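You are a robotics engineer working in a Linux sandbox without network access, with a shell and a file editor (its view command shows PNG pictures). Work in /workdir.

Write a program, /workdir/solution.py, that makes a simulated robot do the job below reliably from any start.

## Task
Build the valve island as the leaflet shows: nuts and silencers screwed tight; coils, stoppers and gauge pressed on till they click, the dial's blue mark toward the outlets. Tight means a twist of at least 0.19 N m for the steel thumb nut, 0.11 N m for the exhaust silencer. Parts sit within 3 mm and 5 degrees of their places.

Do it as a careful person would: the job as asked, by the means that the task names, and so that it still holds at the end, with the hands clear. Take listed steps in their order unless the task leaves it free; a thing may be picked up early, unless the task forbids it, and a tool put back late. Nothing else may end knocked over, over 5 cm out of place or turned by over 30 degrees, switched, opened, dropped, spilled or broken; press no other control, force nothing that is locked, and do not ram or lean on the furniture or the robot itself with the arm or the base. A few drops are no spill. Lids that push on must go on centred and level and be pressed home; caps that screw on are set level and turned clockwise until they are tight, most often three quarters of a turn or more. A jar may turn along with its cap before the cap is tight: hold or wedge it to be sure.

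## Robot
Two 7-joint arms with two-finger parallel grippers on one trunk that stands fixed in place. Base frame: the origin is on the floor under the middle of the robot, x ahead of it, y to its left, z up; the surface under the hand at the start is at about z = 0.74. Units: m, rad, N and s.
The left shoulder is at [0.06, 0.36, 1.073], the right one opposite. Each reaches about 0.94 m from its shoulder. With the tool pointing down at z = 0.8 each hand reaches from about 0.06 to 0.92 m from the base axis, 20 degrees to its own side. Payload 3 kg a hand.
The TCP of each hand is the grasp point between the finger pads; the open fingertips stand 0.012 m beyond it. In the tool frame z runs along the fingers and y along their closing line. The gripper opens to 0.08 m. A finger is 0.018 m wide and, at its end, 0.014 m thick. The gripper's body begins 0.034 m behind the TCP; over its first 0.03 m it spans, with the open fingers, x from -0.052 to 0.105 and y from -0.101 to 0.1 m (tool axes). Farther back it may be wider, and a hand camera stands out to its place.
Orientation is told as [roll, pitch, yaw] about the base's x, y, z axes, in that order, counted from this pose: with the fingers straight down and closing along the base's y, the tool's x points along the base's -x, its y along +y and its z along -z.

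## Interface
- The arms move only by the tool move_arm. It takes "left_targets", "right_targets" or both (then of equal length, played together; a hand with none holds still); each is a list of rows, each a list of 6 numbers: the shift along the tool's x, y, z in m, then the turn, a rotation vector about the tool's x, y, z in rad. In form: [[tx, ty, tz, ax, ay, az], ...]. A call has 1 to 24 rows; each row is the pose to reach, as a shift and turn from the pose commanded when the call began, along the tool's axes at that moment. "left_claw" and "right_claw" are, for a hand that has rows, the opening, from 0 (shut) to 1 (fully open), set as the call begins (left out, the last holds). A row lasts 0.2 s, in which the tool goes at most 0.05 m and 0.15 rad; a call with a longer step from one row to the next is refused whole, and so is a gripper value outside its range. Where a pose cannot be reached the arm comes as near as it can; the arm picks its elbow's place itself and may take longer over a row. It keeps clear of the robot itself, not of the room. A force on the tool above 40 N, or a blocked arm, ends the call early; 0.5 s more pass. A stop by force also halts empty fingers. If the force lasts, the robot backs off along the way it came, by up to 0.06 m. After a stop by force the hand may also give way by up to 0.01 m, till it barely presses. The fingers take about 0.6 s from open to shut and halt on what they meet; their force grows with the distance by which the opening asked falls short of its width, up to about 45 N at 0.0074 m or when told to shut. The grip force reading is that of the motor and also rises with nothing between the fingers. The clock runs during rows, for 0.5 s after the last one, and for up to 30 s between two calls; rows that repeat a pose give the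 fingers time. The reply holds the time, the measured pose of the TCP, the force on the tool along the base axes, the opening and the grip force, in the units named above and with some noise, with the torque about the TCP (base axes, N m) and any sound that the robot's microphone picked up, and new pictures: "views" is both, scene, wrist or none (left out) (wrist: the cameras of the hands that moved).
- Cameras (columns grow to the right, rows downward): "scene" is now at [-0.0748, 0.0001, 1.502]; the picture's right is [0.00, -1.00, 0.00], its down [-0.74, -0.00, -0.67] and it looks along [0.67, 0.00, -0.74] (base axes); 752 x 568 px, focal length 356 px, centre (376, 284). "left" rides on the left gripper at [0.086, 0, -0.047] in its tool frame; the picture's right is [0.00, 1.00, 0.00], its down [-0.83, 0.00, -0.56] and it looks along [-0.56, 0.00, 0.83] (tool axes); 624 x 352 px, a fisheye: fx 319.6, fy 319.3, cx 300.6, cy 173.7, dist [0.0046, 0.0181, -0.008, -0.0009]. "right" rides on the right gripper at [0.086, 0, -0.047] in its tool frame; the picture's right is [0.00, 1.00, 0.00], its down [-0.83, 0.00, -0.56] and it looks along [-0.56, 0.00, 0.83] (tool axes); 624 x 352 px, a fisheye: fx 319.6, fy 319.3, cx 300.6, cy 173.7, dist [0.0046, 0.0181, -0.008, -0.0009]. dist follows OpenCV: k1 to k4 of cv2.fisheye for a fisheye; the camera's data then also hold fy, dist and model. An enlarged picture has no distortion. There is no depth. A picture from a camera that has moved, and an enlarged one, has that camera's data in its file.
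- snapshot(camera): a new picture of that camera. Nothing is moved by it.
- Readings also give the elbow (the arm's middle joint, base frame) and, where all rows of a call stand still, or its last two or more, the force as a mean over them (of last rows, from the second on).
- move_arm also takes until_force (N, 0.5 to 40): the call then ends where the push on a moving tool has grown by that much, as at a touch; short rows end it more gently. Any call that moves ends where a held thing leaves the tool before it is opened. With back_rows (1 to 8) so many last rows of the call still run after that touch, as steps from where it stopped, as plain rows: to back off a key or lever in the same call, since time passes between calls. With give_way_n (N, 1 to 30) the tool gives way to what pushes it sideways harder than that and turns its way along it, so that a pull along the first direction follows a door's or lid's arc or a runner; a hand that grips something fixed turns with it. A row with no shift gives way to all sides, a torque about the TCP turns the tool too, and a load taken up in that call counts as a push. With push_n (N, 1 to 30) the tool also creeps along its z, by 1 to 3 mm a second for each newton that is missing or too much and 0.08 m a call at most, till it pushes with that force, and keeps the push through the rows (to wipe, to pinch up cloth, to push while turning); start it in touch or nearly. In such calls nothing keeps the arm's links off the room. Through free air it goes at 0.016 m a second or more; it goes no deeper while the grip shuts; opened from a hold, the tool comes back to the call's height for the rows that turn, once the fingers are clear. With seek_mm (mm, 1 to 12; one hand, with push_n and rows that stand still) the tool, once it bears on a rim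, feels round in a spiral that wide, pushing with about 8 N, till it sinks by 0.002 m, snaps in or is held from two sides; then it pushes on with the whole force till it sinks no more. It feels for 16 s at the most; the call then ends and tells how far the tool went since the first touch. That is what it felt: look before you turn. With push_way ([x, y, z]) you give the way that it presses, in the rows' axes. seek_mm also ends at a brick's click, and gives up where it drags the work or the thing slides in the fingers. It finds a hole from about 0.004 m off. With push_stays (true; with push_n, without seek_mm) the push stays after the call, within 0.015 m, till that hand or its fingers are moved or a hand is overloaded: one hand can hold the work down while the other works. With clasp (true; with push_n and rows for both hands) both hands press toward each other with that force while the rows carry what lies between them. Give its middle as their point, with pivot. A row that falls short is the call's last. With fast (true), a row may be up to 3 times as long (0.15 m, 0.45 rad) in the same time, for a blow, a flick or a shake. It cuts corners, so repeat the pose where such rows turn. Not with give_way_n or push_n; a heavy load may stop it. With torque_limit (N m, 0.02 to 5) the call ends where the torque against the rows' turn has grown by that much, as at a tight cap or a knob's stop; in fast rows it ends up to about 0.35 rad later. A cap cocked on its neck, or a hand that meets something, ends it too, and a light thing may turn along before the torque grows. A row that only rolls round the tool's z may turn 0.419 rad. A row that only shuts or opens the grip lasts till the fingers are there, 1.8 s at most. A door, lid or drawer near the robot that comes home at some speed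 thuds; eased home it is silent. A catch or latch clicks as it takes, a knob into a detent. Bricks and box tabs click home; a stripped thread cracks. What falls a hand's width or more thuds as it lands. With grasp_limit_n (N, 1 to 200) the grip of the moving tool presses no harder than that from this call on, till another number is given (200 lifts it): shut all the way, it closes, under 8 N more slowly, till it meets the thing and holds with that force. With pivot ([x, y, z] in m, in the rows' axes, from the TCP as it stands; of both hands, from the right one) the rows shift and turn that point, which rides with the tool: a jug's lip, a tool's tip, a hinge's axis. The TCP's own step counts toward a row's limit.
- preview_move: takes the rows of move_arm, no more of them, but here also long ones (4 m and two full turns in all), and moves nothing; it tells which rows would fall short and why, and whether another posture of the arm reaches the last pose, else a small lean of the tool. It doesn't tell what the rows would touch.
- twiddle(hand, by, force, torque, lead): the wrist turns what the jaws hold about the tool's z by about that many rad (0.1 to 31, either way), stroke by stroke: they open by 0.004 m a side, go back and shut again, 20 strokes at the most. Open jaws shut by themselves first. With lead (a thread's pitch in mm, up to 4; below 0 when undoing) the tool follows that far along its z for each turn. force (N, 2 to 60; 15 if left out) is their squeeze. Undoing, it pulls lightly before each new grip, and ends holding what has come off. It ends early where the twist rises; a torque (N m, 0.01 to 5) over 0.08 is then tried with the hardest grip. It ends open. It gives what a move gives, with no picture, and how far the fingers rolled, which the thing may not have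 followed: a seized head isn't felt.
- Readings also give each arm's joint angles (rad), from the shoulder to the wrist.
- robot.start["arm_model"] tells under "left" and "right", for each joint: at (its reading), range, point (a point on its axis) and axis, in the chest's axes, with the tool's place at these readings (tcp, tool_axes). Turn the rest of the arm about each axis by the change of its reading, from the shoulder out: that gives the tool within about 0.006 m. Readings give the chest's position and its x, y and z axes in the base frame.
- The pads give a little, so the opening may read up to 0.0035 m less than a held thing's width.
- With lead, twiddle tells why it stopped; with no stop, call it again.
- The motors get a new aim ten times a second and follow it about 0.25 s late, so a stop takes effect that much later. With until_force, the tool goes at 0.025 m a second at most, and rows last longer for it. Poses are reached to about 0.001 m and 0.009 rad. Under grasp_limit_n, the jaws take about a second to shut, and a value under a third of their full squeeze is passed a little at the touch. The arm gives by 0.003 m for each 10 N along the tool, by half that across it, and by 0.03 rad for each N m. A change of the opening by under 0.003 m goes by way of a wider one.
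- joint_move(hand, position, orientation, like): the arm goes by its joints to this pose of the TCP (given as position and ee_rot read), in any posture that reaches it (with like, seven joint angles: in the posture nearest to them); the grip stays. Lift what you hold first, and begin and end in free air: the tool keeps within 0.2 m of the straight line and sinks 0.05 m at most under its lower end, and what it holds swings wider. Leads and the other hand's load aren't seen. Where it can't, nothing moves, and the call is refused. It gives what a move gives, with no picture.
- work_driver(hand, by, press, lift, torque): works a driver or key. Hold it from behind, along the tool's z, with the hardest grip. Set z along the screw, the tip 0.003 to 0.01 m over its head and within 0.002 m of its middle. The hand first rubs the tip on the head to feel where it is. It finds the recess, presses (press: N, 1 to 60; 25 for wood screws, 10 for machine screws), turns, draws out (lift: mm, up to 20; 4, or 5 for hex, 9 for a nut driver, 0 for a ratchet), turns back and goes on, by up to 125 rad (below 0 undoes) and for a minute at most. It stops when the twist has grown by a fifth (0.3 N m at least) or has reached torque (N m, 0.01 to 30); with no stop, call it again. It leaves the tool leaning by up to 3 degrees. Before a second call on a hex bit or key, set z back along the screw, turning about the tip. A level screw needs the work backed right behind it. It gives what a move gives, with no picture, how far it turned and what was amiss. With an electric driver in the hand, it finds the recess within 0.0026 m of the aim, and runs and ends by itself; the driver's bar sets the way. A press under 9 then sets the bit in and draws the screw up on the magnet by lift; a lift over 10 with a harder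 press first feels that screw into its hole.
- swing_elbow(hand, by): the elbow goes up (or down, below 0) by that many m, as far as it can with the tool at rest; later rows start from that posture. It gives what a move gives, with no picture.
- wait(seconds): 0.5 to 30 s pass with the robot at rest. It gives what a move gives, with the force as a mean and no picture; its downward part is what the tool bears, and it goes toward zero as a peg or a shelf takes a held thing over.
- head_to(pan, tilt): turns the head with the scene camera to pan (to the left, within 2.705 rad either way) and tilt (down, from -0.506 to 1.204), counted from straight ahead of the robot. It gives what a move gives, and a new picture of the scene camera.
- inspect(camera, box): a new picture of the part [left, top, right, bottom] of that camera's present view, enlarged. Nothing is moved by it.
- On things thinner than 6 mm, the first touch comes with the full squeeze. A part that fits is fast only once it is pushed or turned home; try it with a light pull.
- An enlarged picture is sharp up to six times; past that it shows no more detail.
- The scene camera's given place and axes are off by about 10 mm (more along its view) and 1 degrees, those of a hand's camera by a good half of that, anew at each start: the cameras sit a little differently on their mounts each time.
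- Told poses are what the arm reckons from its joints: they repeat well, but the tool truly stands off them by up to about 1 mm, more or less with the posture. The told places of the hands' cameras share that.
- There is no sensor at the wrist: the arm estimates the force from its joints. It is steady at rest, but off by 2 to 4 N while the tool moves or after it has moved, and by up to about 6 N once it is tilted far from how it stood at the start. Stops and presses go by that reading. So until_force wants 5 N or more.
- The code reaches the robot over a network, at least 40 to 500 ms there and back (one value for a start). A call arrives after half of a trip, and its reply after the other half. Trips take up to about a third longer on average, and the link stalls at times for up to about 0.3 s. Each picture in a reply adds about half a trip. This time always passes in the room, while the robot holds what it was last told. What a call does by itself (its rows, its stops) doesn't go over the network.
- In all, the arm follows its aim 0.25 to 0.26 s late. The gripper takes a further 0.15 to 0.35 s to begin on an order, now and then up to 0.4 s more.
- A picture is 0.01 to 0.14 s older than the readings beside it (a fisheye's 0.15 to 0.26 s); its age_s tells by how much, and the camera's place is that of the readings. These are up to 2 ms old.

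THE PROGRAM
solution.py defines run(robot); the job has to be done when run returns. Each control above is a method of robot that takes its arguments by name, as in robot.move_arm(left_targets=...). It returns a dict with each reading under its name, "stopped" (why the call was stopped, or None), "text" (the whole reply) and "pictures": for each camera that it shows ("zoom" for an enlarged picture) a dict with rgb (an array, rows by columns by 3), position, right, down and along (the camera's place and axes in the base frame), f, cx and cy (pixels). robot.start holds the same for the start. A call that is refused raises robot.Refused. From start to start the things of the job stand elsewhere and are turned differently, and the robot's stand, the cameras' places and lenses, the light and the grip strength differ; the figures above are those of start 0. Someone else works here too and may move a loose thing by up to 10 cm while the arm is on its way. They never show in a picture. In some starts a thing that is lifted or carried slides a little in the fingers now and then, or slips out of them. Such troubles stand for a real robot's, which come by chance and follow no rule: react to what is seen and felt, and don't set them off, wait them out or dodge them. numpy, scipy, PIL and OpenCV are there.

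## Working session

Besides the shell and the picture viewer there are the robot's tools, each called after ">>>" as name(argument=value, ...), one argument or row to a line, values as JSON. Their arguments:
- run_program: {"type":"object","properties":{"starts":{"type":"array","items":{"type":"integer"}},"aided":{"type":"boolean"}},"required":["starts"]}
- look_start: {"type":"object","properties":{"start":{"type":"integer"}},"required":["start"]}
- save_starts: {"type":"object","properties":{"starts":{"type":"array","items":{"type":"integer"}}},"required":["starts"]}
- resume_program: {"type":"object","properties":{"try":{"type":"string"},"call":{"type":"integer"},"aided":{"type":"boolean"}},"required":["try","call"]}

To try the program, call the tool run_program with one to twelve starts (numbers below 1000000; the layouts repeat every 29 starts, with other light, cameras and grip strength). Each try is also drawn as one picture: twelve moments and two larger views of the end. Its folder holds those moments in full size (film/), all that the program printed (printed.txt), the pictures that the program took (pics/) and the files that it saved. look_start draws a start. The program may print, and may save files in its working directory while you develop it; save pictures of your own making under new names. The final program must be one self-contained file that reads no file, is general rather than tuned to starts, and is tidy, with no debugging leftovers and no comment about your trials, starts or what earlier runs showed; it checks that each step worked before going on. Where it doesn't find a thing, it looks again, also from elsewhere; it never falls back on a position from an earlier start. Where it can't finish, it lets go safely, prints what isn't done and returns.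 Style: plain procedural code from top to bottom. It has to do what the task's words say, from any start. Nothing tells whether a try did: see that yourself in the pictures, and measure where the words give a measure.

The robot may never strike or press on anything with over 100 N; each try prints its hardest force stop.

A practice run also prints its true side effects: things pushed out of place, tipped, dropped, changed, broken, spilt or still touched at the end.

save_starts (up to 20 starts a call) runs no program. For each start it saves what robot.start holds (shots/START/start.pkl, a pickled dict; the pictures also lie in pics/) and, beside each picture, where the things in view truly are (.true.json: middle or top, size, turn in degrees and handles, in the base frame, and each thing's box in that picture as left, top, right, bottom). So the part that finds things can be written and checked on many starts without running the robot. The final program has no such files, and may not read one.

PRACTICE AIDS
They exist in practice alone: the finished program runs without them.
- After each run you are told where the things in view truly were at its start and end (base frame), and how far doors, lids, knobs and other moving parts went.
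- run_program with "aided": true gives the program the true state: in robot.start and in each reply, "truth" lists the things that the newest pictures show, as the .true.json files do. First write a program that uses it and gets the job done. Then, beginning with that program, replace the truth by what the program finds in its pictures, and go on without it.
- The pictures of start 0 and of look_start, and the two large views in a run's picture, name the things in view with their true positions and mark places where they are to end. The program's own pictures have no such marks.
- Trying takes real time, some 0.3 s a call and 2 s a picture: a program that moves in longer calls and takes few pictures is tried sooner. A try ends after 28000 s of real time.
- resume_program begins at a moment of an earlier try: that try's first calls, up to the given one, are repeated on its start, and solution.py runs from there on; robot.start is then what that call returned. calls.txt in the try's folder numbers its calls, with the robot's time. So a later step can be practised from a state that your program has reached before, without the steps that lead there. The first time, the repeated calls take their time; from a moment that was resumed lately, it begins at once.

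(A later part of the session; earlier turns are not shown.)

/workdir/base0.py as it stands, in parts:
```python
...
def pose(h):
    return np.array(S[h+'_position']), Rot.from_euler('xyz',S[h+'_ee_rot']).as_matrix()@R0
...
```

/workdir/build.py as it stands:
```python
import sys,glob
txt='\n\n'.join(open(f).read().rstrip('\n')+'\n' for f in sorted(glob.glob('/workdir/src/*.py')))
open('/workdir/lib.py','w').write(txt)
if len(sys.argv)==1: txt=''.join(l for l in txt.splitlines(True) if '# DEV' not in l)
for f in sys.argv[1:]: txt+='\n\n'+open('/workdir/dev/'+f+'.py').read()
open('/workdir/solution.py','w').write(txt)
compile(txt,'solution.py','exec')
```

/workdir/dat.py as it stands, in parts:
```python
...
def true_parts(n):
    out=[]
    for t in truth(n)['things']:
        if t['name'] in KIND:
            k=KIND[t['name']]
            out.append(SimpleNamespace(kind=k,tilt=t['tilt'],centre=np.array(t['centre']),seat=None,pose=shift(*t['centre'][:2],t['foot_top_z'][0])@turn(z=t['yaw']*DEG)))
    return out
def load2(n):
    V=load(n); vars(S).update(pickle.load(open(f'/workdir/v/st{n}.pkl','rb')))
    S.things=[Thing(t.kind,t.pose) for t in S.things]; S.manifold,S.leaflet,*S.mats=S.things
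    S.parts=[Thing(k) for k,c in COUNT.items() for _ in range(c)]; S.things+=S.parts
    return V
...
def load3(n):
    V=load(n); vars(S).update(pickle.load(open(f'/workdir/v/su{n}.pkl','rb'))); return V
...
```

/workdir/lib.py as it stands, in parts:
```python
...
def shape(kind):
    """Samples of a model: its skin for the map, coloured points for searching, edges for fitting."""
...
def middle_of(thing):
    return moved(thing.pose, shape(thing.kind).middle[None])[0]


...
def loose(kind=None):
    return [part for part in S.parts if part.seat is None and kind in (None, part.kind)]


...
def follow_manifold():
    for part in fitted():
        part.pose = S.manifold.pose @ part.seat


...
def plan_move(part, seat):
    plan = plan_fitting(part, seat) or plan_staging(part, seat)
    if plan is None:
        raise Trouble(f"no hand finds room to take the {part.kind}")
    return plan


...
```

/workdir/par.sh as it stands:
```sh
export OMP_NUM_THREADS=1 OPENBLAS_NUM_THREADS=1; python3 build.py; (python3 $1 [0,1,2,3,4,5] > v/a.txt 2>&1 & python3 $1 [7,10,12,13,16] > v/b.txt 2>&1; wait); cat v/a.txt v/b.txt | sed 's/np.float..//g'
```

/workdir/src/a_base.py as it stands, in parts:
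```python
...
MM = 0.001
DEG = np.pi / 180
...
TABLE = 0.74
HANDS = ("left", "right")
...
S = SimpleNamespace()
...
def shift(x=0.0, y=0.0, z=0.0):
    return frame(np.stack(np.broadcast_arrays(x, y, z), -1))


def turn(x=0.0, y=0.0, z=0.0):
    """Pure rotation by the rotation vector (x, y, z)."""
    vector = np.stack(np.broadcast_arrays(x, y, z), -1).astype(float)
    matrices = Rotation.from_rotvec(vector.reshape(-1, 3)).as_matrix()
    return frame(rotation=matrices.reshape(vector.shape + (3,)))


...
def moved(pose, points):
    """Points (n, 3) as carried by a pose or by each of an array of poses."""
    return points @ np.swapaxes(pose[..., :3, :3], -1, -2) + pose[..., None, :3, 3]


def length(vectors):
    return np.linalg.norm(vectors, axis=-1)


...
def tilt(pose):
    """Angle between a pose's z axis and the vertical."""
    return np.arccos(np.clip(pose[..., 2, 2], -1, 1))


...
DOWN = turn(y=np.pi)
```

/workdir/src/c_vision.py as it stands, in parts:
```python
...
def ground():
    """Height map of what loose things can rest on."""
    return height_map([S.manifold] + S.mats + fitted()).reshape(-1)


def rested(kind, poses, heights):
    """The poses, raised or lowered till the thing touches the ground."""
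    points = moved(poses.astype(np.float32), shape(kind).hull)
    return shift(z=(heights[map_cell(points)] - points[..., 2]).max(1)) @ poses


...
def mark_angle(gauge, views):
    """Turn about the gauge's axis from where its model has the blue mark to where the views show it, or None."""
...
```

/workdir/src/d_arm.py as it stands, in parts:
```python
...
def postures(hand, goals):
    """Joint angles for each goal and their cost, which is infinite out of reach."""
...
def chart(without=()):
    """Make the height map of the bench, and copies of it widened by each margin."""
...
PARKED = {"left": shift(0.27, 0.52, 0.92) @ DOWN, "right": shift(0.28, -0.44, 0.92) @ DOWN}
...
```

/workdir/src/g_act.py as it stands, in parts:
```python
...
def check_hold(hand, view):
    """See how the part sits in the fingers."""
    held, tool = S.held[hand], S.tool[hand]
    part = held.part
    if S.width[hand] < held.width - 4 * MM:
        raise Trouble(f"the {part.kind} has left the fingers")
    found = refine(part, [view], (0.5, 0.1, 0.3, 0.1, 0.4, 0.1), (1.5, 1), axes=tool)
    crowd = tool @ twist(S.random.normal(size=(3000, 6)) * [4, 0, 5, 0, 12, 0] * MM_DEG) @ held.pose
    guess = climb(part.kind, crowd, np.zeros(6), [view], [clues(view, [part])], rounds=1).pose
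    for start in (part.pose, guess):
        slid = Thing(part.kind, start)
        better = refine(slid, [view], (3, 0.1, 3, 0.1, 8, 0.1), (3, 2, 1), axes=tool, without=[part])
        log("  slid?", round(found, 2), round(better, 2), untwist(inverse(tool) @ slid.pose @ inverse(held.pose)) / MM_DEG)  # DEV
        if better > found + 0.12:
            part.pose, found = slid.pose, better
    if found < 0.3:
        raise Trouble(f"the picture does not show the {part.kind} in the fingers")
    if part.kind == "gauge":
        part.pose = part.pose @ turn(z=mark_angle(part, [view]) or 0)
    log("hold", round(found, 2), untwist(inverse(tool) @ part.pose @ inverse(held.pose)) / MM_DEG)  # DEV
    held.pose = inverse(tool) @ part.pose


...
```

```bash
        (start + end) / 2 + heading(inverse(centre @ turn(z=(start + end) / 2)) @ S.tool[hand]), bool(stop)


def turn_screw(hand, part, angle, torque=None):
    """Turn a gripped screw clockwise in strokes, by the angle or till it is tight. Tells whether it is tight."""
    centre, width, now = S.aim[hand], S.width[hand], 0.0
    first, last = roll_range(hand, part, centre)
    log("rolls", first, last)  # DEV
    if last - first < 0.5:
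        raise Trouble(f"the hand has no room to turn the {part.kind}")
    seated, proofs = False, 0
    set_fingers(hand, 0, force=15)
    while angle > 0 and proofs < 2:
        if last - now < 0.35:
            now, _ = roll(hand, centre, now, first, 0.41, opening=width + NARROW + MM)
            set_fingers(hand, 0, force=200 if seated else 15)
        end = min(last, now + (0.6 if seated else angle))
        centre = centre @ shift(z=0 if seated else PITCH * (end - now) / (2 * np.pi))
        reached, stopped = roll(hand, centre, now, end, 0.04 if seated else 0.41, torque_limit=torque if seated else 0.1)
        log("stroke", round(now, 2), round(reached, 2), stopped, seated, height_over(Thing("", S.tool[hand]), np.eye(4)))  # DEV
        angle, now = angle - max(reached - now, 0.2), reached
        if stopped and torque is None:
            break
        if stopped:
            proofs, seated = proofs + seated, True
            set_fingers(hand, width + NARROW + MM, rows=3)
            set_fingers(hand, 0, force=200)
    return proofs == 2
E
cat > src/h_job.py <<'E'
# ---------------------------------------------------------------- the job

# The leaflet's steps: each part and the place of its foot on the manifold (mm).
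STEPS = ([("valve", x, 0, 0) for x in STATIONS] + [("bar", 0, STUD_ROW, 30)]
         + [("nut", x, STUD_ROW, 38) for x in STUDS] + [("silencer", x, PORT_ROW, -9) for x in EXHAUSTS]
         + [("coil", x, STEM, 30) for x in STATIONS] + [("stopper", x, PORT_ROW, -10) for x in AUXILIARIES]
         + [("gauge", 0, PORT_ROW, -10)])


def begin(robot):
    """Set up the state from the start readings."""
    start = robot.start
    vars(S).clear()
    S.robot, S.chest, S.random = robot, np.array(start["chest position"]), np.random.default_rng(0)
    S.arm_model = {hand: SimpleNamespace(**{key: np.array(value) for key, value in start["arm_model"][hand].items()})
                   for hand in HANDS}
    for model in S.arm_model.values():
        model.axis, model.tool_axes = unit(model.axis), Rotation.from_matrix(model.tool_axes).as_matrix()
    S.tool, S.joints, S.width, S.held, S.heard, S.mirages = {}, {}, {}, dict.fromkeys(HANDS), [], []
    note(start)
    S.aim = dict(S.tool)
    S.lens, S.mount, S.white = {}, {}, {}
    for camera, picture in start["pictures"].items():
        view = as_view(camera, picture)
        pose = inverse(S.tool[camera]) @ view.told if camera in HANDS else view.told
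        S.lens[camera] = SimpleNamespace(pose=pose, f=view.f, centre=view.centre,
                                         size=np.array(view.rgb.shape[1::-1]))
        S.mount[camera] = np.zeros(6)
    S.manifold, S.leaflet, S.mats = Thing("manifold"), Thing("leaflet"), [Thing("left mat"), Thing("right mat")]
    S.parts = [Thing(kind) for kind, *_ in STEPS]
    S.things = [S.manifold, S.leaflet] + S.mats + S.parts
    chart()


def choose(kind, seat):
    """The loose part of this kind that is the easiest to bring to the seat, and a plan for it."""
    if all(part.pose is None for part in loose(kind)):
        sweep([kind])
    parts = [part for part in loose(kind) if part.pose is not None]
    if not parts:
        raise Trouble(f"no picture shows a loose {kind}")
    for planner in (plan_fitting, plan_staging):
        options = [(part, plan) for part in parts if (plan := planner(part, seat))]
        if options:
            return min(options, key=lambda option: option[1].cost)
    raise Trouble(f"no hand finds room to take a {kind}")


def install(kind, seat):
    """Bring a part to its seat, by way of a free spot if need be."""
    part, plan = choose(kind, seat)
    for _ in range(6):
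        plan = approach(part, plan, lambda: plan_move(part, seat))
        log("plan", kind, plan.hand, "stage" if plan.spot is not None else "fit", round(plan.cost, 2), middle_of(part), untwist(DOWN @ plan.grip) / MM_DEG)  # DEV
        pick(part, plan)
        if plan.spot is None:
            break
        set_down(plan.hand, plan)
        plan = plan_move(part, seat)
    else:
        raise Trouble(f"the {kind} cannot be taken so that it fits")
    insert(plan.hand, plan)
    S.held[plan.hand], part.seat = None, plan.seat @ shift(z=PARTS[kind].rest * MM)
    if kind in SCREWS:
        turn_screw(plan.hand, part, 3 * np.pi)
    let_go(plan.hand, NARROW)
    check_seated(plan.hand, part, plan.seat)
    return part


def screw_down(part, seat, gap=None):
    """Turn a screw that stands in its seat till it is tight, or till only the gap is left under it."""
    for _ in range(5):
        poses, widths, cost = grips(part, (0,))
        chart(without=[part])
        room = room_cost(part.pose @ poses, widths, NARROW)
        cost = cost + room + 4 * np.isinf(room).mean(0) + 2 * sum(np.isinf(np.roll(room, k, 0)) for k in range(-4, 5)) / 9
        options = {hand: reach_cost(hand, part.pose @ poses, cost, backed_off) for hand in HANDS}
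        totals = {hand: total + 0.1 * length(joints - S.joints[hand]) for hand, (total, joints) in options.items()}
        hand = min(HANDS, key=lambda hand: totals[hand].min())
        best = np.unravel_index(np.argmin(totals[hand]), cost.shape)
        if np.isinf(totals[hand][best]):
            raise Trouble(f"no hand finds room to turn the {part.kind}")
        travel(hand, backed_off(part.pose @ poses[best]), options[hand][1][best], widths[best] + NARROW)
        spin = part.seat @ shift(z=seat[2, 3] - part.seat[2, 3])
        height = check_seated(hand, part, spin)
        if gap is not None and height < gap + 0.3 * MM:
            return
        close_on(hand, part, poses[best], widths[best])
        if gap is None:
            tight = turn_screw(hand, part, 2 * np.pi * (height / PITCH + 3), TIGHT[part.kind])
        else:
            tight = turn_screw(hand, part, 2 * np.pi * (height - gap) / PITCH)
        let_go(hand, NARROW)
        if check_seated(hand, part, spin) < (1.5 * MM if gap is None else gap + 0.3 * MM) and (tight or gap):
            return
    raise Trouble(f"the {part.kind} does not come tight")


def free_hands(seat):
    """Put down what a hand still holds, and draw both hands back."""
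    for hand in HANDS:
        held = S.held[hand]
        if held and S.width[hand] > held.width - 4 * MM:
            glide(hand, shift(z=max(0, TABLE + 0.13 - S.tool[hand][2, 3])) @ S.aim[hand], speed=0.015)
            plan = plan_spot(held.part, seat, hand, inverse(held.pose)[None], np.array([held.width]), np.zeros(1))
            if plan is None:
                raise Trouble(f"there is no spot to put down the {held.part.kind}")
            set_down(hand, plan)
        elif S.tool[hand][2, 3] < TABLE + 0.11:
            let_go(hand, NARROW)
        S.held[hand] = None


def persist(seat, step, *arguments):
    """Do a step; after a trouble free the hands, look at the bench again and try anew."""
    for attempt in range(8):
        try:
            if attempt:
                free_hands(seat)
                if step is not survey_bench:
                    survey_again()
            return step(*arguments)
        except (Trouble, S.robot.Refused) as trouble:
            print(f"Trying again: {trouble}.")
            log("TROUBLE", trouble)  # DEV
    raise Trouble("a step failed time after time")


def run(robot):
    begin(robot)
    done = 0
    try:
        persist(np.eye(4), survey_bench)
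        for kind, *place in STEPS:
            step(kind, shift(*np.multiply(place, MM)))
            done += 1
    except Trouble as trouble:
        print(f"Stopping: {trouble}. Not done:", ", ".join(kind for kind, *_ in STEPS[done:]))
    for hand in HANDS:
        park(hand)


def step(kind, seat):
    part = persist(seat, install, kind, seat)
    if kind == "silencer":
        persist(seat, screw_down, part, seat)
    elif kind == "nut" and len(fitted("nut")) == 1:
        persist(seat, screw_down, part, seat, 0.4 * MM)
    elif kind == "nut":
        other = next(nut for nut in fitted("nut") if nut is not part)
        for nut in (part, other, part):
            persist(seat, screw_down, nut, seat)
E
python3 - <<'E'
p='/workdir/src/c_vision.py'; s=open(p).read()
def rep(a,b,n=1):
    global s
    assert s.count(a)>=1,a
    s=s.replace(a,b)
rep('def visible_edges(view, thing, pose):','def visible_edges(view, thing, pose, without=()):')
rep('bodies_in(view, [thing])','bodies_in(view, [thing, *without])')
rep('def fit_edges(thing, views, placing, sigmas, reaches, x):','def fit_edges(thing, views, placing, sigmas, reaches, x, without=()):')
rep('edges = visible_edges(view, thing, eye_pose(view) @ local)','edges = visible_edges(view, thing, eye_pose(view) @ local, without)')
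rep('def refine(thing, views, sigmas, reaches, axes=np.eye(4)):','def refine(thing, views, sigmas, reaches, axes=np.eye(4), without=()):')
rep('''                         np.zeros(6))
    thing.pose''','''                         np.zeros(6), without)
    thing.pose''')
open(p,'w').write(s)
p='/workdir/src/a_base.py'; s=open(p).read()
rep('''# ---------------------------------------------------------------- geometry
''','''def log(*words): pass  # DEV
# ---------------------------------------------------------------- geometry
''')
open(p,'w').write(s)
E
cat > dev/hooks.py <<'E'
# ======== development hooks
import pickle as _pk, time as _time, os as _os, traceback as _tb
np.set_printoptions(precision=2, suppress=True, linewidth=250)
_D = SimpleNamespace(calls=0, views=0, clock=0, t0=_time.time(), truth=None)
def log(*words):
    words = [np.round(w, 4).tolist() if isinstance(w, np.ndarray) and abs(w).max() < 1.2 and w.size == 3 else w for w in words]
    with open('log.txt', 'a') as f:
        print(f'[{_D.calls} v{_D.views} {_D.clock:.0f}s r{_time.time()-_D.t0:.0f} c{_time.process_time():.0f}]', ' '.join(str(w) for w in words).replace('np.float32', '').replace('np.float64', ''), file=f)
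class _Robot:
    def __init__(s, robot): s._r = robot; s.start = robot.start; s.Refused = robot.Refused
    def __getattr__(s, name):
        f = getattr(s._r, name)
        def call(**k):
            _D.calls += 1
            r = f(**k)
            _D.clock = r.get('clock', _D.clock); _D.truth = r.get('truth', _D.truth)
            odd = [l[:200] for l in r['text'].split('\n') if any(w in l for w in ('heard', 'out of reach', 'stopped', 'seek', 'felt'))]
            if odd or name == 'joint_move': log('   >', name, odd)
            return r
        return call
def _state():
    return {k: v for k, v in vars(S).items() if k not in ('robot', 'heights', 'widened', 'roomy', 'last', 'finds')}
def _save(obj, path):
    import io
    class P(_pk.Pickler):
        def reducer_override(s, o):
            if isinstance(o, Thing): return (SimpleNamespace, (), dict(vars(o)))
            return NotImplemented
    with open(path, 'wb') as f: P(f).dump(obj)
def _restore(st):
    new = {id(t): Thing(**vars(t)) for t in st['things']}
    vars(S).clear(); vars(S).update(st)
    S.things = [new[id(t)] for t in st['things']]; S.manifold, S.leaflet, *rest = S.things; S.mats, S.parts = rest[:2], rest[2:]
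    for h in S.held.values():
        if h: h.part = new[id(h.part)]
_photograph = photograph
def photograph(camera, target, radius):
    v = _photograph(camera, target, radius)
    _os.makedirs('vw', exist_ok=True)
    d = {k: x for k, x in vars(v).items() if k not in ('light', 'maps', 'rgb')}
    d.update(png=cv2.imencode('.png', v.rgb)[1], target=np.array(target), truth=_D.truth)
    _save((_state(), d), f'vw/{_D.views}.pkl'); _D.views += 1
    return v
_step = step
def step(kind, seat):
    _save(_state(), f'state_{_D.calls}.pkl'); log('=====', kind, seat[:3, 3] / MM)
    _step(kind, seat)
_run = run
def run(robot):
    robot = _Robot(robot)
    try:
        if _os.path.exists('/workdir/dev/resume.txt') and 'arm_model' not in robot.start:
            path, count = open('/workdir/dev/resume.txt').read().split()
            _restore(_pk.load(open(path, 'rb'))); S.robot = robot; chart(); _D.calls = int(path.split('_')[-1][:-4])
            for kind, *place in STEPS[len(fitted()):][:int(count)]:
                step(kind, shift(*np.multiply(place, MM)))
        else:
            _run(robot)
    except Exception:
        log(_tb.format_exc()); print(_tb.format_exc()[-600:])
    log('END')
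E
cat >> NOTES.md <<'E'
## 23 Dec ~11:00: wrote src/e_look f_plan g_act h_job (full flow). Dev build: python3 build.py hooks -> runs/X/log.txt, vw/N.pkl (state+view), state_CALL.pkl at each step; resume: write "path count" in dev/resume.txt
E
python3 build.py hooks; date
```

```text
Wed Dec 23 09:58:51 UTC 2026
```

```bash
cd /workdir; sed -i "s/    S.parts=\[Thing(k) for k,c in COUNT.items() for _ in range(c)\]; S.things+=S.parts/    S.parts=[Thing(k) for k,c in COUNT.items() for _ in range(c)]; S.things+=S.parts; S.mirages=[]/" dat.py; cat > t18.py <<'E'
from dat import *
import time,sys
for n in eval(sys.argv[1]):
    V=load3(n); del V; S.mirages=[]; t0=time.process_time(); out=[]
    for p in true_parts(n):
        if not any(t.kind==p.kind and t.pose is not None and length(middle_of(t)-p.centre)<.02 for t in S.parts):
            t=[t for t in S.parts if t.kind==p.kind and t.pose is None][0]; t.pose=rested(t.kind,(p.pose@turn(y=p.tilt*DEG))[None],ground())[0]
    chart()
    for h in HANDS:
        j,c=postures(h,PARKED[h][None]); S.joints[h]=j[0]
        if n==0: print(h,j,c)
    for kind,*place in STEPS:
        seat=shift(*np.multiply(place,MM)); txt=kind[:3]
        try:
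            part,plan=choose(kind,seat)
            for k in range(6):
                pitch=round(np.degrees(np.arccos(-plan.grip[2,2])))
                txt+=f' {plan.hand[0].upper()}{plan.cost:.1f}'+(f'p{pitch}' if pitch else '')
                if plan.spot is None: break
                txt+=f'[{tilt(part.pose)/DEG:.0f}>{tilt(plan.spot)/DEG:.0f} z{(moved(plan.spot,shape(kind).hull)[:,2].min()-TABLE)*1e3:.0f}]'
                part.pose=plan.spot; plan=plan_move(part,seat)
            part.seat=plan.seat; follow_manifold()
        except Trouble as e:
            txt+=' FAIL '+str(e); part=loose(kind)[0]; part.seat=seat; follow_manifold()
        out.append(txt)
    print(n,f'{time.process_time()-t0:.0f}s',' | '.join(out),flush=True)
E
bash par.sh t18.py
```

```text
/workdir/t18.py:17: RuntimeWarning: invalid value encountered in arccos
  pitch=round(np.degrees(np.arccos(-plan.grip[2,2])))
left [[ 0.011 -0.31  -0.014  2.403 -0.004  1.048  0.001]] [inf]
right [[ 0.246 -0.05   0.101  2.124  0.005  1.068  0.345]] [inf]
Traceback (most recent call last):
  File "/workdir/t18.py", line 17, in <module>
    pitch=round(np.degrees(np.arccos(-plan.grip[2,2])))
ValueError: cannot convert float NaN to integer
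7 19s val L0.5 | val L0.6 | val L0.6 | val L1.9p10 | bar L3.2 | nut R0.6 | nut R0.6 | sil R0.6 | sil L12.5p60[91>0 z0] R0.5 | coi L0.9 | coi L1.2 | coi L1.4 | coi L2.1 | sto R1.3 | sto R1.2 | gau R10.9p25[0>0 z0] R1.4
/workdir/t18.py:17: RuntimeWarning: invalid value encountered in arccos
  pitch=round(np.degrees(np.arccos(-plan.grip[2,2])))
Traceback (most recent call last):
  File "/workdir/t18.py", line 17, in <module>
    pitch=round(np.degrees(np.arccos(-plan.grip[2,2])))
ValueError: cannot convert float NaN to integerTraceback (most recent call last):
  File "/workdir/build.py", line 7, in <module>
    compile(txt,'solution.py','exec')
    ~~~~~~~^^^^^^^^^^^^^^^^^^^^^^^^^^
  File "solution.py", line 1656
    part.seat = seat @ shift(z=off[2] * (part.kind in SCREWS))
    ^^^^
IndentationError: expected an indented block after 'if' statement on line 1655
```

```bash
cd /workdir; python3 - <<'E'
import re
p='/workdir/src/d_arm.py'; s=open(p).read()
s=re.sub(r'PARKED = .*','PARKED = {"left": shift(0.36, 0.52, 1.06) @ DOWN, "right": shift(0.37, -0.43, 1.06) @ DOWN}',s)
open(p,'w').write(s)
p='/workdir/src/g_act.py'; s=open(p).read()
s=s.replace('''    if part.kind == "gauge":
        log("mark", (mark_angle(part, [view]) or 0) / DEG)  # DEV''','''    if part.kind == "gauge": log("mark", (mark_angle(part, [view]) or 0) / DEG)  # DEV''')
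open(p,'w').write(s)
E
sed -i 's/np.arccos(-plan.grip\[2,2\])/np.arccos(np.clip(-plan.grip[2,2],-1,1))/' t18.py; bash par.sh t18.py
```

```text
left [[-0.49  -0.651 -0.     2.71  -0.     1.082 -0.49 ]] [0.187]
right [[-0.222 -0.736 -0.     2.764 -0.     1.114 -0.222]] [0.324]
0 18s val L0.6 | val L0.6 | val L0.6 | val L0.8 | bar L1.7 | nut L0.7 | nut R0.6 | sil R0.5 | sil L0.6 | coi L0.9 | coi L1.2 | coi L1.2 | coi L1.4 | sto R1.3 | sto R1.3 | gau R19.9p100[87>90 z0] R11.3p35[90>0 z0] L1.5
1 15s val L0.6 | val L0.7 | val L0.7 | val L11.8p45[0>0 z0] L0.7 | bar L1.6 | nut L0.5 | nut R0.6 | sil R0.4 | sil R0.4 | coi L0.9 | coi L1.2 | coi R1.2 | coi L1.7 | sto R1.3 | sto R1.3 | gau R1.7
2 33s val L0.6 | val R0.8 | val L4.6p10 | val L11.3p30[1>0 z0] R0.7 | bar R1.7 | nut R0.5 | nut R11.9p35[0>0 z0] R0.6 | sil R0.4 | sil R11.3p5[0>0 z0] R0.4 | coi R1.0 | coi L2.3p10 | coi L10.7[0>0 z0] R1.2 | coi L11.5p40[26>0 z0] R1.2 | sto R1.2 | sto R1.3 | gau R1.7
3 19s val L0.6 | val L0.7 | val L0.8 | val L2.0p10 | bar L1.6 | nut R0.5 | nut R0.5 | sil R0.5 | sil R11.6p35[0>0 z0] L0.5 | coi L1.0 | coi L1.2 | coi L1.3 | coi L13.9p55[85>0 z8] L1.2 | sto R1.2 | sto R1.3 | gau R2.6p10
4 11s val L0.6 | val L0.6 | val L1.0 | val L1.4 | bar L4.0 | nut R0.5 | nut R0.5 | sil R0.4 | sil R0.5 | coi L0.9 | coi L1.2 | coi L1.3 | coi L1.5 | sto R1.3 | sto R1.4 | gau R1.9
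Traceback (most recent call last):
  File "/workdir/t18.py", line 22, in <module>
    part.seat=plan.seat; follow_manifold()
              ^^^^^^^^^
AttributeError: 'types.SimpleNamespace' object has no attribute 'seat'
7 23s val L0.6 | val L0.6 | val L0.6 | val L2.0p10 | bar L3.2 | nut R0.6 | nut R0.6 | sil R0.7 | sil L12.5p60[91>0 z0] R0.5 | coi L0.9 | coi L1.2 | coi L1.4 | coi L2.2 | sto R1.3 | sto R1.3 | gau R10.9p25[0>0 z0] R1.4
10 37s val R1.1 | val L4.5p20 | val L11.4p50[0>0 z0] R0.8 | val L19.7p110[92>90 z0] L12.8p60[90>0 z0] R0.8 | bar L4.2 | nut R2.1 | nut R0.6 | sil R0.4 | sil R0.5 | coi L1.7p10 | coi L3.4p20 | coi L10.7p15[0>0 z0] R1.2 | coi FAIL no hand finds room to take a coil | sto R1.2 | sto R1.3 | gau R1.8
12 24s val L0.6 | val L0.6 | val L0.8 | val L11.1p30[9>0 z0] L0.7 | bar L3.2 | nut L0.6 | nut R0.5 | sil L0.5 | sil R10.8p30[0>0 z0] R0.4 | coi L1.0 | coi L1.2 | coi L1.2 | coi FAIL no hand finds room to take a coil | sto L1.3 | sto R1.3 | gau R19.7p80[59>90 z0] R11.3p35[90>0 z0] L1.3
13 20s val L0.6 | val R0.7 | val L1.4 | val L2.2p10 | bar L1.6 | nut R0.5 | nut R0.5 | sil R0.5 | sil L11.8p40[91>0 z8] R0.5 | coi L0.9 | coi L1.2 | coi L1.2 | coi L1.4 | sto R1.3 | sto R11.5p30[0>0 z0] R1.3 | gau R1.3
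16 19s val L0.6 | val L0.6 | val L0.6 | val R0.7 | bar L1.7 | nut R0.5 | nut R22.7p125[169>90 z8] R12.6p60[90>0 z8] R0.5 | sil R0.4 | sil L0.4 | coi L1.0 | coi L1.3 | coi R4.4 | coi L14.4[0>0 z0] R1.2 | sto R1.2 | sto R1.3 | gau R1.5
```

```bash
cd /workdir; python3 build.py hooks
```

```text
(no output)
```

>>> run_program(
  starts=[4,9],
  aided=true,
)

```text
start 4: the program ran to its end; ended at 1397 s after 463 calls; force stops 0; side effects: vi valve0 is still touched; picture: runs/010_start4/film.png
truly, at the start (base frame, m): valve manifold middle [0.615, 0.005, 0.778], turned 8.0 degrees; solenoid valve middle [0.525, 0.337, 0.77], turned 105.0 degrees; solenoid valve middle [0.532, 0.47, 0.763], turned -4.0 degrees; solenoid valve middle [0.622, 0.3, 0.771], turned -14.0 degrees; solenoid valve middle [0.517, 0.169, 0.768], turned 145.0 degrees; clamp bar middle [0.716, 0.128, 0.744], turned -174.0 degrees; valve coil middle [0.703, 0.263, 0.76], turned 108.0 degrees; valve coil middle [0.772, 0.476, 0.752], turned 8.0 degrees; valve coil middle [0.855, 0.355, 0.752], turned -64.0 degrees; valve coil middle [0.617, 0.388, 0.76], turned -134.0 degrees; steel thumb nut middle [0.576, -0.166, 0.76], turned 86.0 degrees; exhaust silencer middle [0.797, -0.182, 0.768], turned -132.0 degrees; blanking stopper middle [0.796, -0.069, 0.753], turned -67.0 degrees; steel thumb nut middle [0.618, -0.327, 0.76], turned 81.0 degrees; exhaust silencer middle [0.542, -0.227, 0.768], turned 113.0 degrees; blanking stopper middle [0.687, -0.398, 0.761], turned 55.0 degrees
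truly, at the end (base frame, m): valve manifold middle [0.614, 0.005, 0.778], turned 8.0 degrees; solenoid valve middle [0.357, 0.52, 1.066], turned 90.0 degrees; solenoid valve middle [0.59, 0.034, 0.789], turned 8.0 degrees; solenoid valve middle [0.55, 0.028, 0.789], turned 9.0 degrees; solenoid valve middle [0.629, 0.039, 0.789], turned 9.0 degrees; clamp bar middle [0.716, 0.128, 0.744], turned -174.0 degrees; valve coil middle [0.703, 0.263, 0.76], turned 108.0 degrees; valve coil middle [0.772, 0.476, 0.752], turned 8.0 degrees; valve coil middle [0.855, 0.355, 0.752], turned -64.0 degrees; valve coil middle [0.617, 0.388, 0.76], turned -134.0 degrees; steel thumb nut middle [0.576, -0.166, 0.76], turned 86.0 degrees; exhaust silencer middle [0.797, -0.182, 0.768], turned -132.0 degrees; blanking stopper middle [0.796, -0.069, 0.753], turned -67.0 degrees; steel thumb nut middle [0.618, -0.327, 0.76], turned 81.0 degrees; exhaust silencer middle [0.542, -0.227, 0.768], turned 113.0 degrees; blanking stopper middle [0.687, -0.398, 0.761], turned 55.0 degrees
Trying again: the left hand did not arrive (short of its goal).
Trying again: the right hand did not arrive (short of its goal).
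Trying again: the right hand did not arrive (short of its goal).
Trying again: the valve cannot be taken so that it fits.
Trying again: the valve cannot be taken so that it fits.
Trying again: the picture does not show the valve in the fingers.
Trying again: the picture does not show the valve in the fingers.
Trying again: the picture does not show the valve in the fingers.
Stopping: a step failed time after time. Not done: valve, valve, bar, nut, nut, silencer, silencer, coil, coil, coil, coil, stopper, stopper, gauge

start 9: the program ran to its end; ended at 611 s after 140 calls; force stops 0; side effects: none; picture: runs/010_start9/film.png
truly, at the start (base frame, m): valve manifold middle [0.56, 0.022, 0.778], turned -172.0 degrees; solenoid valve middle [0.781, 0.435, 0.771], turned 47.0 degrees; solenoid valve middle [0.591, 0.169, 0.763], turned -65.0 degrees; solenoid valve middle [0.83, 0.262, 0.771], turned 118.0 degrees; solenoid valve middle [0.741, 0.056, 0.763], turned -26.0 degrees; clamp bar middle [0.491, 0.361, 0.744], turned 75.0 degrees; valve coil middle [0.807, 0.145, 0.752], turned -18.0 degrees; valve coil middle [0.762, 0.273, 0.76], turned 154.0 degrees; valve coil middle [0.59, 0.246, 0.76], turned 146.0 degrees; valve coil middle [0.77, 0.518, 0.752], turned -103.0 degrees; steel thumb nut middle [0.806, 0.022, 0.752], turned 149.0 degrees; exhaust silencer middle [0.594, -0.173, 0.768], turned 10.0 degrees; blanking stopper middle [0.722, -0.084, 0.753], turned -83.0 degrees; steel thumb nut middle [0.623, -0.122, 0.76], turned 43.0 degrees; exhaust silencer middle [0.912, -0.183, 0.76], turned 161.0 degrees; blanking stopper middle [0.751, -0.192, 0.761], turned -131.0 degrees
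truly, at the end (base frame, m): valve manifold middle [0.56, 0.022, 0.778], turned -172.0 degrees; solenoid valve middle [0.584, -0.006, 0.789], turned -172.0 degrees; solenoid valve middle [0.545, -0.012, 0.789], turned -172.0 degrees; solenoid valve middle [0.83, 0.262, 0.771], turned 118.0 degrees; solenoid valve middle [0.623, -0.001, 0.789], turned -173.0 degrees; clamp bar middle [0.491, 0.361, 0.744], turned 75.0 degrees; valve coil middle [0.807, 0.145, 0.752], turned -18.0 degrees; valve coil middle [0.762, 0.273, 0.76], turned 154.0 degrees; valve coil middle [0.59, 0.246, 0.76], turned 146.0 degrees; valve coil middle [0.77, 0.518, 0.752], turned -103.0 degrees; steel thumb nut middle [0.806, 0.022, 0.752], turned 149.0 degrees; exhaust silencer middle [0.594, -0.173, 0.768], turned 10.0 degrees; blanking stopper middle [0.722, -0.084, 0.753], turned -83.0 degrees; steel thumb nut middle [0.623, -0.122, 0.76], turned 43.0 degrees; exhaust silencer middle [0.912, -0.183, 0.76], turned 161.0 degrees; blanking stopper middle [0.751, -0.192, 0.761], turned -131.0 degrees
Trying again: a part near the valve is not where it was seen before.
Trying again: a part near the valve is not where it was seen before.
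Trying again: a part near the valve is not where it was seen before.
Trying again: a part near the valve is not where it was seen before.
Trying again: a part near the valve is not where it was seen before.
Trying again: a part near the valve is not where it was seen before.
Trying again: a part near the valve is not where it was seen before.
Trying again: a part near the valve is not where it was seen before.
Trying again: a part near the valve is not where it was seen before.
Trying again: a part near the valve is not where it was seen before.
Stopping: a step failed time after time. Not done: valve, bar, nut, nut, silencer, silencer, coil, coil, coil, coil, stopper, stopper, gauge
```

```bash
cd /workdir; cut -c1-210 runs/010_start4/log.txt | head -120
```

```text
[31 v15 74s r145 c53] ===== valve [-60.   0.   0.]
[33 v16 110s r174 c56] locate valve [(0, (0.91), (0.9), (2.02)), (0, (0.91), (0.84), (1.84)), (0, (0.83), (0.59), (1.62)), (1, (0.83), (0.59), (1.51)), (159, (0.64), (0.25), (1.0)), (159, (0.46), (0.25), (0.83)
[33 v16 110s r174 c56] change [-0.19  0.31  1.21 -0.   -0.   -0.1 ]
[35 v17 115s r183 c58] locate valve [(0, (0.81), (0.86), (1.98)), (0, (0.81), (0.86), (1.86)), (0, (0.75), (0.66), (1.71)), (0, (0.75), (0.67), (1.59)), (158, (0.32), (0.15), (0.55)), (158, (0.26), (0.15), (0.4
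[35 v17 115s r183 c58] change [-0.06  0.03 -0.87 -0.    0.   -0.03]
[35 v17 115s r183 c58] plan valve left fit 0.54 [0.6229, 0.3003, 0.7701] [  0.   0. -22.   0.  -0.   0.]
[38 v17 124s r192 c58] shut valve 0.0558
[41 v18 128s r205 c59] manifold left 0.98 [ 0.02 -0.11  0.06  0.04  0.06 -0.04]
[41 v18 128s r206 c59]   slid? 0.79 0.79 [-0.43  0.21  0.17 -0.06  0.69  0.03]
[41 v18 128s r206 c59]   slid? 0.79 0.75 [-0.44  0.14  0.18 -0.03  0.66  0.02]
[41 v18 128s r206 c59] hold 0.79 [-0.26  0.12  0.01 -0.02  0.32  0.01]
[43 v18 133s r213 c60] before [-0.06  0.48 12.34 -0.09 -0.08  0.19]
[44 v18 135s r218 c60]    > move_arm ["stopped in row 6 (left hand): the force on the tool changed by as much as was asked; the commanded pose now lies on the row's line, as far along as the tool got"]
[44 v18 135s r218 c60] touch [ 0.11 -0.45 -0.46 -0.09 -0.08  0.19] []
[47 v19 139s r224 c60] manifold left 0.95 [-0.19 -0.08  0.24  0.12  0.    0.01]
[47 v19 139s r225 c60] seated valve 0.64 0.85 [ 0.02 -0.07 -0.77 -0.05  0.13  0.15]
[47 v19 139s r225 c60] ===== valve [-20.   0.   0.]
[49 v20 145s r235 c63] locate valve [(0, (0.94), (0.96), (2.08)), (0, (0.94), (0.85), (1.85)), (0, (0.83), (0.69), (1.7)), (5, (0.82), (0.58), (1.5)), (159, (0.58), (0.31), (0.98)), (159, (0.53), (0.31), (0.94)
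[49 v20 145s r235 c63] change [-0.13  1.43  1.86 -0.    0.   -0.25]
[51 v21 150s r242 c65] locate valve [(0, (0.75), (0.85), (1.97)), (0, (0.74), (0.87), (1.86)), (0, (0.69), (0.68), (1.73)), (0, (0.69), (0.68), (1.61)), (99, (0.2), (0.35), (0.65)), (99, (0.19), (0.34), (0.62))
[51 v21 150s r242 c66] change [-0.03 -0.35 -1.35  0.   -0.    0.04]
[51 v21 150s r242 c66] plan valve left fit 0.59 [0.533, 0.4704, 0.762] [  0.   0. -22.   0.  -0.   0.]
[54 v21 158s r250 c66] shut valve 0.0558
[57 v22 163s r263 c66] manifold left 0.91 [-0.    0.25 -0.1   0.02 -0.17  0.05]
[57 v22 163s r264 c67]   slid? 0.49 0.52 [-1.11  0.04  0.1  -0.01  0.65  0.01]
[57 v22 163s r264 c67]   slid? 0.49 0.51 [-1.25  0.02  0.21 -0.01  0.7   0.01]
[57 v22 163s r264 c67] hold 0.49 [-0.7   0.02 -0.21 -0.    0.35  0.  ]
[59 v22 168s r271 c67] before [-0.11  0.47 12.38  0.   -0.05  0.03]
[60 v22 170s r275 c67]    > move_arm ["stopped in row 6 (left hand): the force on the tool changed by as much as was asked; the commanded pose now lies on the row's line, as far along as the tool got"]
[60 v22 170s r275 c67] touch [ 0.48 -0.36 -0.42 -0.11 -0.05  0.03] []
[63 v23 173s r280 c67] manifold left 0.85 [-0.05 -0.09 -0.    0.09 -0.16 -0.03]
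[63 v23 173s r281 c68] seated valve 0.52 0.8 [ 0.16  0.13 -0.8  -0.05  0.2  -0.05]
[63 v23 173s r281 c68] ===== valve [20.  0.  0.]
[65 v24 180s r290 c70] locate valve [(10, (0.86), (0.81), (1.81)), (0, (0.85), (0.54), (1.6)), (9, (0.75), (0.68), (1.56)), (0, (0.78), (0.42), (1.4)), (169, (0.65), (0.54), (1.25)), (169, (0.5), (0.54), (1.15)
[65 v24 180s r290 c70] change [-0.17  1.03  2.42 -2.33  8.63 -0.25]
[67 v25 185s r298 c73] locate valve [(13, (0.73), (0.85), (1.85)), (13, (0.69), (0.75), (1.64)), (0, (0.57), (0.31), (1.2)), (0, (0.51), (0.31), (1.11)), (164, (0.37), (0.31), (0.82)), (164, (0.35), (0.31), (0.
[67 v25 185s r298 c73] change [-0.67  0.18  0.28  1.14 -6.92 -0.26]
[69 v26 190s r305 c76] locate valve [(12, (0.7), (0.79), (1.79)), (12, (0.66), (0.58), (1.48)), (0, (0.57), (0.28), (1.17)), (0, (0.51), (0.28), (1.1)), (165, (0.35), (0.29), (0.77)), (104, (0.32), (0.23), (0.7
[69 v26 190s r305 c76] change [ 0.02 -0.07  0.07 -0.02  0.06  0.03]
[69 v26 190s r305 c76] plan valve left fit 0.96 [0.5182, 0.1688, 0.767] [   0.    0.  -22.   -0.   -0. -180.]
[72 v26 199s r313 c76] shut valve 0.0558
[75 v26 208s r333 c76]    > joint_move []
[76 v27 208s r336 c77] manifold left 0.96 [ 0.33 -0.11 -0.22  0.05 -0.02  0.03]
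[76 v27 208s r336 c77]   slid? 0.84 0.87 [ 0.15 -0.13 -0.44  0.04  0.74 -0.03]
[76 v27 208s r337 c77]   slid? 0.84 0.87 [ 0.12 -0.1  -0.41  0.03  0.76 -0.02]
[76 v27 208s r337 c77] hold 0.84 [ 0.03 -0.08 -0.37  0.02  0.43 -0.01]
[78 v27 212s r342 c77] before [ 0.2  -0.06 12.65  0.02 -0.14 -0.15]
[79 v27 214s r345 c77]    > move_arm ["stopped in row 4 (left hand): the force on the tool changed by as much as was asked; the commanded pose now lies on the row's line, as far along as the tool got"]
[79 v27 214s r345 c77] touch [-0.43 -0.07  6.75  0.02 -0.08 -0.03] []
[80 v27 232s r385 c77] seek [-2.4  -0.11 -0.55 -0.09 -0.48  0.37] []
[82 v27 236s r390 c77] TROUBLE the left hand did not arrive (short of its goal)
[89 v30 247s r403 c78] manifold scene 0.83 [-1.38  0.59 -0.   -0.   -0.    0.2 ]
[91 v31 282s r462 c113] locate valve [(9, (0.81), (0.75), (1.75)), (171, (0.72), (0.77), (1.63)), (171, (0.69), (0.77), (1.6)), (0, (0.8), (0.49), (1.56)), (12, (0.73), (0.61), (1.55)), (0, (0.72), (0.42), (1.3
[91 v31 282s r462 c113] change [-1.02  0.35  2.82  5.63  1.12  1.23]
[93 v32 290s r475 c119] locate valve [(0, (0.74), (0.41), (1.46)), (0, (0.74), (0.39), (1.43)), (9, (0.78), (0.41), (1.41)), (8, (0.73), (0.42), (1.35)), (171, (0.73), (0.47), (1.33)), (171, (0.68), (0.45), (1.
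[93 v32 290s r475 c119] change [-1.69 -0.3  -4.31 -3.03 11.92 -1.74]
[95 v33 300s r489 c125] locate valve [(15, (0.64), (0.72), (1.72)), (14, (0.57), (0.63), (1.52)), (0, (0.58), (0.28), (1.24)), (0, (0.55), (0.27), (1.19)), (171, (0.47), (0.26), (0.95)), (171, (0.48), (0.26), (
[95 v33 300s r489 c125] change [ -0.42  -1.41   2.44 -14.42  -2.69  -1.49]
[97 v34 310s r503 c130] locate valve [(15, (0.76), (0.74), (1.74)), (15, (0.65), (0.61), (1.47)), (0, (0.79), (0.43), (1.45)), (0, (0.75), (0.37), (1.38)), (142, (0.59), (0.49), (1.23)), (142, (0.6), (0.49), (1
[97 v34 310s r503 c131] change [-0.48 -0.28  0.75  1.2   0.39 -0.15]
[97 v34 310s r503 c131] plan valve left stage 10.67 [0.526, 0.338, 0.7687] [  0.     0.   -22.    -3.93   3.93  89.94]
[100 v34 318s r509 c131] shut valve 0.0238
[104 v35 327s r528 c131]   slid? 0.84 0.9 [ 0.94 -0.26 -0.6  -0.02  0.37 -0.03]
[104 v35 327s r528 c131]   slid? 0.84 0.35 [-0.82 -0.01  2.11 -0.01 -4.86  0.01]
[104 v35 327s r528 c131] hold 0.84 [ 0.46 -0.19 -0.3  -0.01  0.11 -0.03]
[106 v35 331s r533 c132]    > move_arm ["stopped in row 5 (left hand): the force on the tool changed by as much as was asked; the commanded pose now lies on the row's line, as far along as the tool got"]
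[112 v36 350s r557 c137] locate valve [(0, (0.94), (0.92), (2.04)), (0, (0.84), (0.7), (1.72)), (11, (0.93), (0.59), (1.57)), (161, (0.66), (0.55), (1.36)), (161, (0.59), (0.55), (1.27)), (11, (0.67), (0.48), (
[112 v36 350s r557 c137] change [ 1.2   0.72 -0.28  0.    0.    0.22]
[115 v36 366s r571 c141]    > joint_move []
[116 v37 366s r575 c142] locate valve [(0, (0.88), (0.83), (1.95)), (0, (0.88), (0.81), (1.81)), (0, (0.76), (0.59), (1.6)), (0, (0.75), (0.59), (1.48)), (157, (0.58), (0.37), (1.04)), (157, (0.61), (0.32), (1.
[116 v37 366s r575 c143] change [-0.14  0.39 -0.69 -0.04  0.   -0.43]
[116 v37 366s r575 c143] plan valve right stage 10.61 [0.4793, 0.2009, 0.7628] [  0.     0.   -19.8    3.93  -3.93  89.94]
[119 v37 373s r581 c143] shut valve 0.0238
[122 v38 380s r595 c143]   slid? 0.48 0.78 [ 0.49  0.44 -0.16  0.    0.28  0.11]
[122 v38 380s r595 c143]   slid? 0.78 0.14 [-12.34  -0.    12.66  -0.    -5.97   0.  ]
[122 v38 380s r595 c143] hold 0.78 [ 0.49  0.44 -0.16  0.    0.28  0.11]
[124 v38 385s r602 c144]    > move_arm ["stopped in row 4 (right hand): the force on the tool changed by as much as was asked; the commanded pose now lies on the row's line, as far along as the tool got"]
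[128 v39 396s r617 c148] locate valve [(0, (0.95), (0.91), (2.03)), (0, (0.96), (0.85), (1.85)), (0, (0.86), (0.65), (1.66)), (4, (0.85), (0.56), (1.47)), (171, (0.7), (0.34), (1.08)), (171, (0.64), (0.34), (0.
[128 v39 396s r617 c149] change [ 1.45  0.49  0.54 -0.13 -0.17  0.19]
[130 v40 404s r629 c154] locate valve [(0, (0.91), (0.81), (1.93)), (0, (0.91), (0.79), (1.78)), (0, (0.82), (0.63), (1.64)), (1, (0.8), (0.54), (1.41)), (154, (0.5), (0.56), (1.15)), (154, (0.5), (0.56), (1.15
[130 v40 404s r629 c154] change [-0.01 -0.19 -0.83 -0.01  0.    0.06]
[130 v40 404s r629 c154] plan valve right stage 10.58 [0.4756, 0.2271, 0.7628] [  0.     0.   -24.2   -3.93   3.93  89.94]
[133 v40 412s r634 c154] shut valve 0.0237
[136 v41 415s r641 c154]   slid? 0.8 0.86 [-0.9   0.27  0.2  -0.01  0.38  0.06]
[136 v41 415s r641 c154]   slid? 0.8 0.84 [-1.04  0.21  0.26 -0.01  0.33  0.05]
[136 v41 415s r641 c154] hold 0.8 [-0.72  0.2   0.09 -0.01  0.34  0.06]
[137 v41 418s r644 c155] TROUBLE the right hand did not arrive (short of its goal)
[139 v41 423s r648 c155] TROUBLE the right hand did not arrive (short of its goal)
[145 v44 431s r658 c155] manifold scene 0.83 [ 0.01 -0.   -0.   -0.   -0.    0.  ]
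[147 v45 464s r707 c184] locate valve [(0, (0.96), (0.85), (1.97)), (2, (0.92), (0.68), (1.66)), (0, (0.83), (0.54), (1.52)), (7, (0.84), (0.56), (1.42)), (165, (0.61), (0.44), (1.13)), (165, (0.61), (0.44), (1
[147 v45 464s r707 c184] change [-0.4   0.58  0.84  0.03 -0.   -0.32]
[150 v46 478s r721 c189] locate valve [(0, (0.94), (0.83), (1.95)), (0, (0.93), (0.73), (1.73)), (0, (0.86), (0.64), (1.66)), (7, (0.85), (0.56), (1.44)), (160, (0.67), (0.42), (1.18)), (111, (0.62), (0.53), (1
[150 v46 478s r721 c189] change [ 1.77  2.63 -1.3   0.01  0.    0.04]
[153 v47 492s r737 c194] locate valve [(0, (0.98), (0.79), (1.91)), (1, (0.94), (0.68), (1.66)), (0, (0.82), (0.5), (1.47)), (157, (0.66), (0.54), (1.26)), (3, (0.83), (0.4), (1.24)), (157, (0.58), (0.54), (1.2
[153 v47 492s r737 c194] change [ 1.84  2.42  0.74 -0.    0.   -0.05]
[155 v48 498s r746 c198] locate valve [(0, (0.85), (0.79), (1.91)), (0, (0.85), (0.77), (1.77)), (0, (0.76), (0.61), (1.62)), (1, (0.75), (0.57), (1.47)), (159, (0.42), (0.21), (0.72)), (159, (0.4), (0.22), (0.
[155 v48 498s r746 c198] change [-0.02  0.11 -0.58 -0.01  0.    0.04]
[155 v48 498s r746 c198] plan valve left stage 10.49 [0.4637, 0.2038, 0.7621] [   0.      0.    -22.     15.69    0.   -179.32]
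[158 v48 507s r752 c198] shut valve 0.0558
[161 v49 510s r760 c199]   slid? 0.73 0.85 [-0.72  0.17  0.41  0.01  0.85 -0.01]
[161 v49 510s r760 c199]   slid? 0.85 0.73 [-1.17  0.05  0.62  0.03  1.03 -0.02]
[161 v49 510s r760 c199] hold 0.85 [-0.72  0.17  0.41  0.01  0.85 -0.01]
[163 v49 515s r768 c199]    > move_arm ["stopped in row 4 (left hand): the force on the tool changed by as much as was asked; the commanded pose now lies on the row's line, as far along as the tool got"]
[167 v50 526s r781 c203] locate valve [(0, (0.95), (0.8), (1.92)), (1, (0.92), (0.62), (1.59)), (0, (0.85), (0.53), (1.53)), (9, (0.8), (0.43), (1.32)), (166, (0.68), (0.24), (0.98)), (166, (0.62), (0.24), (0.9
[167 v50 526s r781 c203] change [-0.28 -0.54 -0.24 -0.18 -0.12  0.09]
[169 v51 532s r791 c208] locate valve [(0, (0.93), (0.89), (2.01)), (0, (0.93), (0.89), (1.89)), (0, (0.82), (0.65), (1.64)), (1, (0.82), (0.65), (1.52)), (153, (0.52), (0.41), (0.99)), (153, (0.52), (0.41), (0
[169 v51 532s r791 c208] change [-0.03  0.17  0.24  0.    0.   -0.02]
[169 v51 532s r791 c208] plan valve left stage 10.53 [0.4797, 0.251, 0.7618] [  0.     0.   -19.8   -3.93   3.93  89.94]
[172 v51 540s r797 c208] shut valve 0.0238
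[176 v52 549s r816 c209]   slid? 0.71 0.9 [ 1.02  0.41 -0.15  0.02  0.58  0.08]
[176 v52 549s r816 c209]   slid? 0.9 0.83 [ 0.97  0.31 -0.1   0.    0.52  0.08]
[176 v52 549s r816 c209] hold 0.9 [ 1.02  0.41 -0.15  0.02  0.58  0.08]
[178 v52 553s r822 c209]    > move_arm ["stopped in row 5 (left hand): the force on the tool changed by as much as was asked; the commanded pose now lies on the row's line, as far along as the tool got"]
[182 v52 568s r836 c213]    > joint_move []
[183 v53 568s r839 c214] locate valve [(0, (0.7), (0.8), (1.92)), (0, (0.61), (0.57), (1.55)), (14, (0.81), (0.59), (1.45)), (15, (0.66), (0.46), (1.26)), (154, (0.68), (0.44), (1.2)), (154, (0.6), (0.44), (1.0
[183 v53 568s r839 c214] change [-0.41 -0.9   0.9  -0.3  -0.09 -0.38]
[187 v54 585s r859 c220] locate valve [(0, (0.95), (0.77), (1.87)), (9, (0.92), (0.65), (1.65)), (9, (0.79), (0.61), (1.48)), (0, (0.82), (0.5), (1.48)), (164, (0.63), (0.41), (1.16)), (164, (0.56), (0.41), (1.
[187 v54 585s r859 c220] change [ 1.81 -0.74 -0.81  0.02  0.    0.27]
[189 v55 592s r871 c225] locate valve [(0, (0.84), (0.78), (1.9)), (0, (0.84), (0.79), (1.78)), (0, (0.75), (0.63), (1.65)), (1, (0.75), (0.63), (1.52)), (158, (0.38), (0.24), (0.69)), (158, (0.37), (0.22), (0.
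[189 v55 592s r871 c225] change [-0.04 -0.1  -0.56 -0.02  0.    0.12]
```

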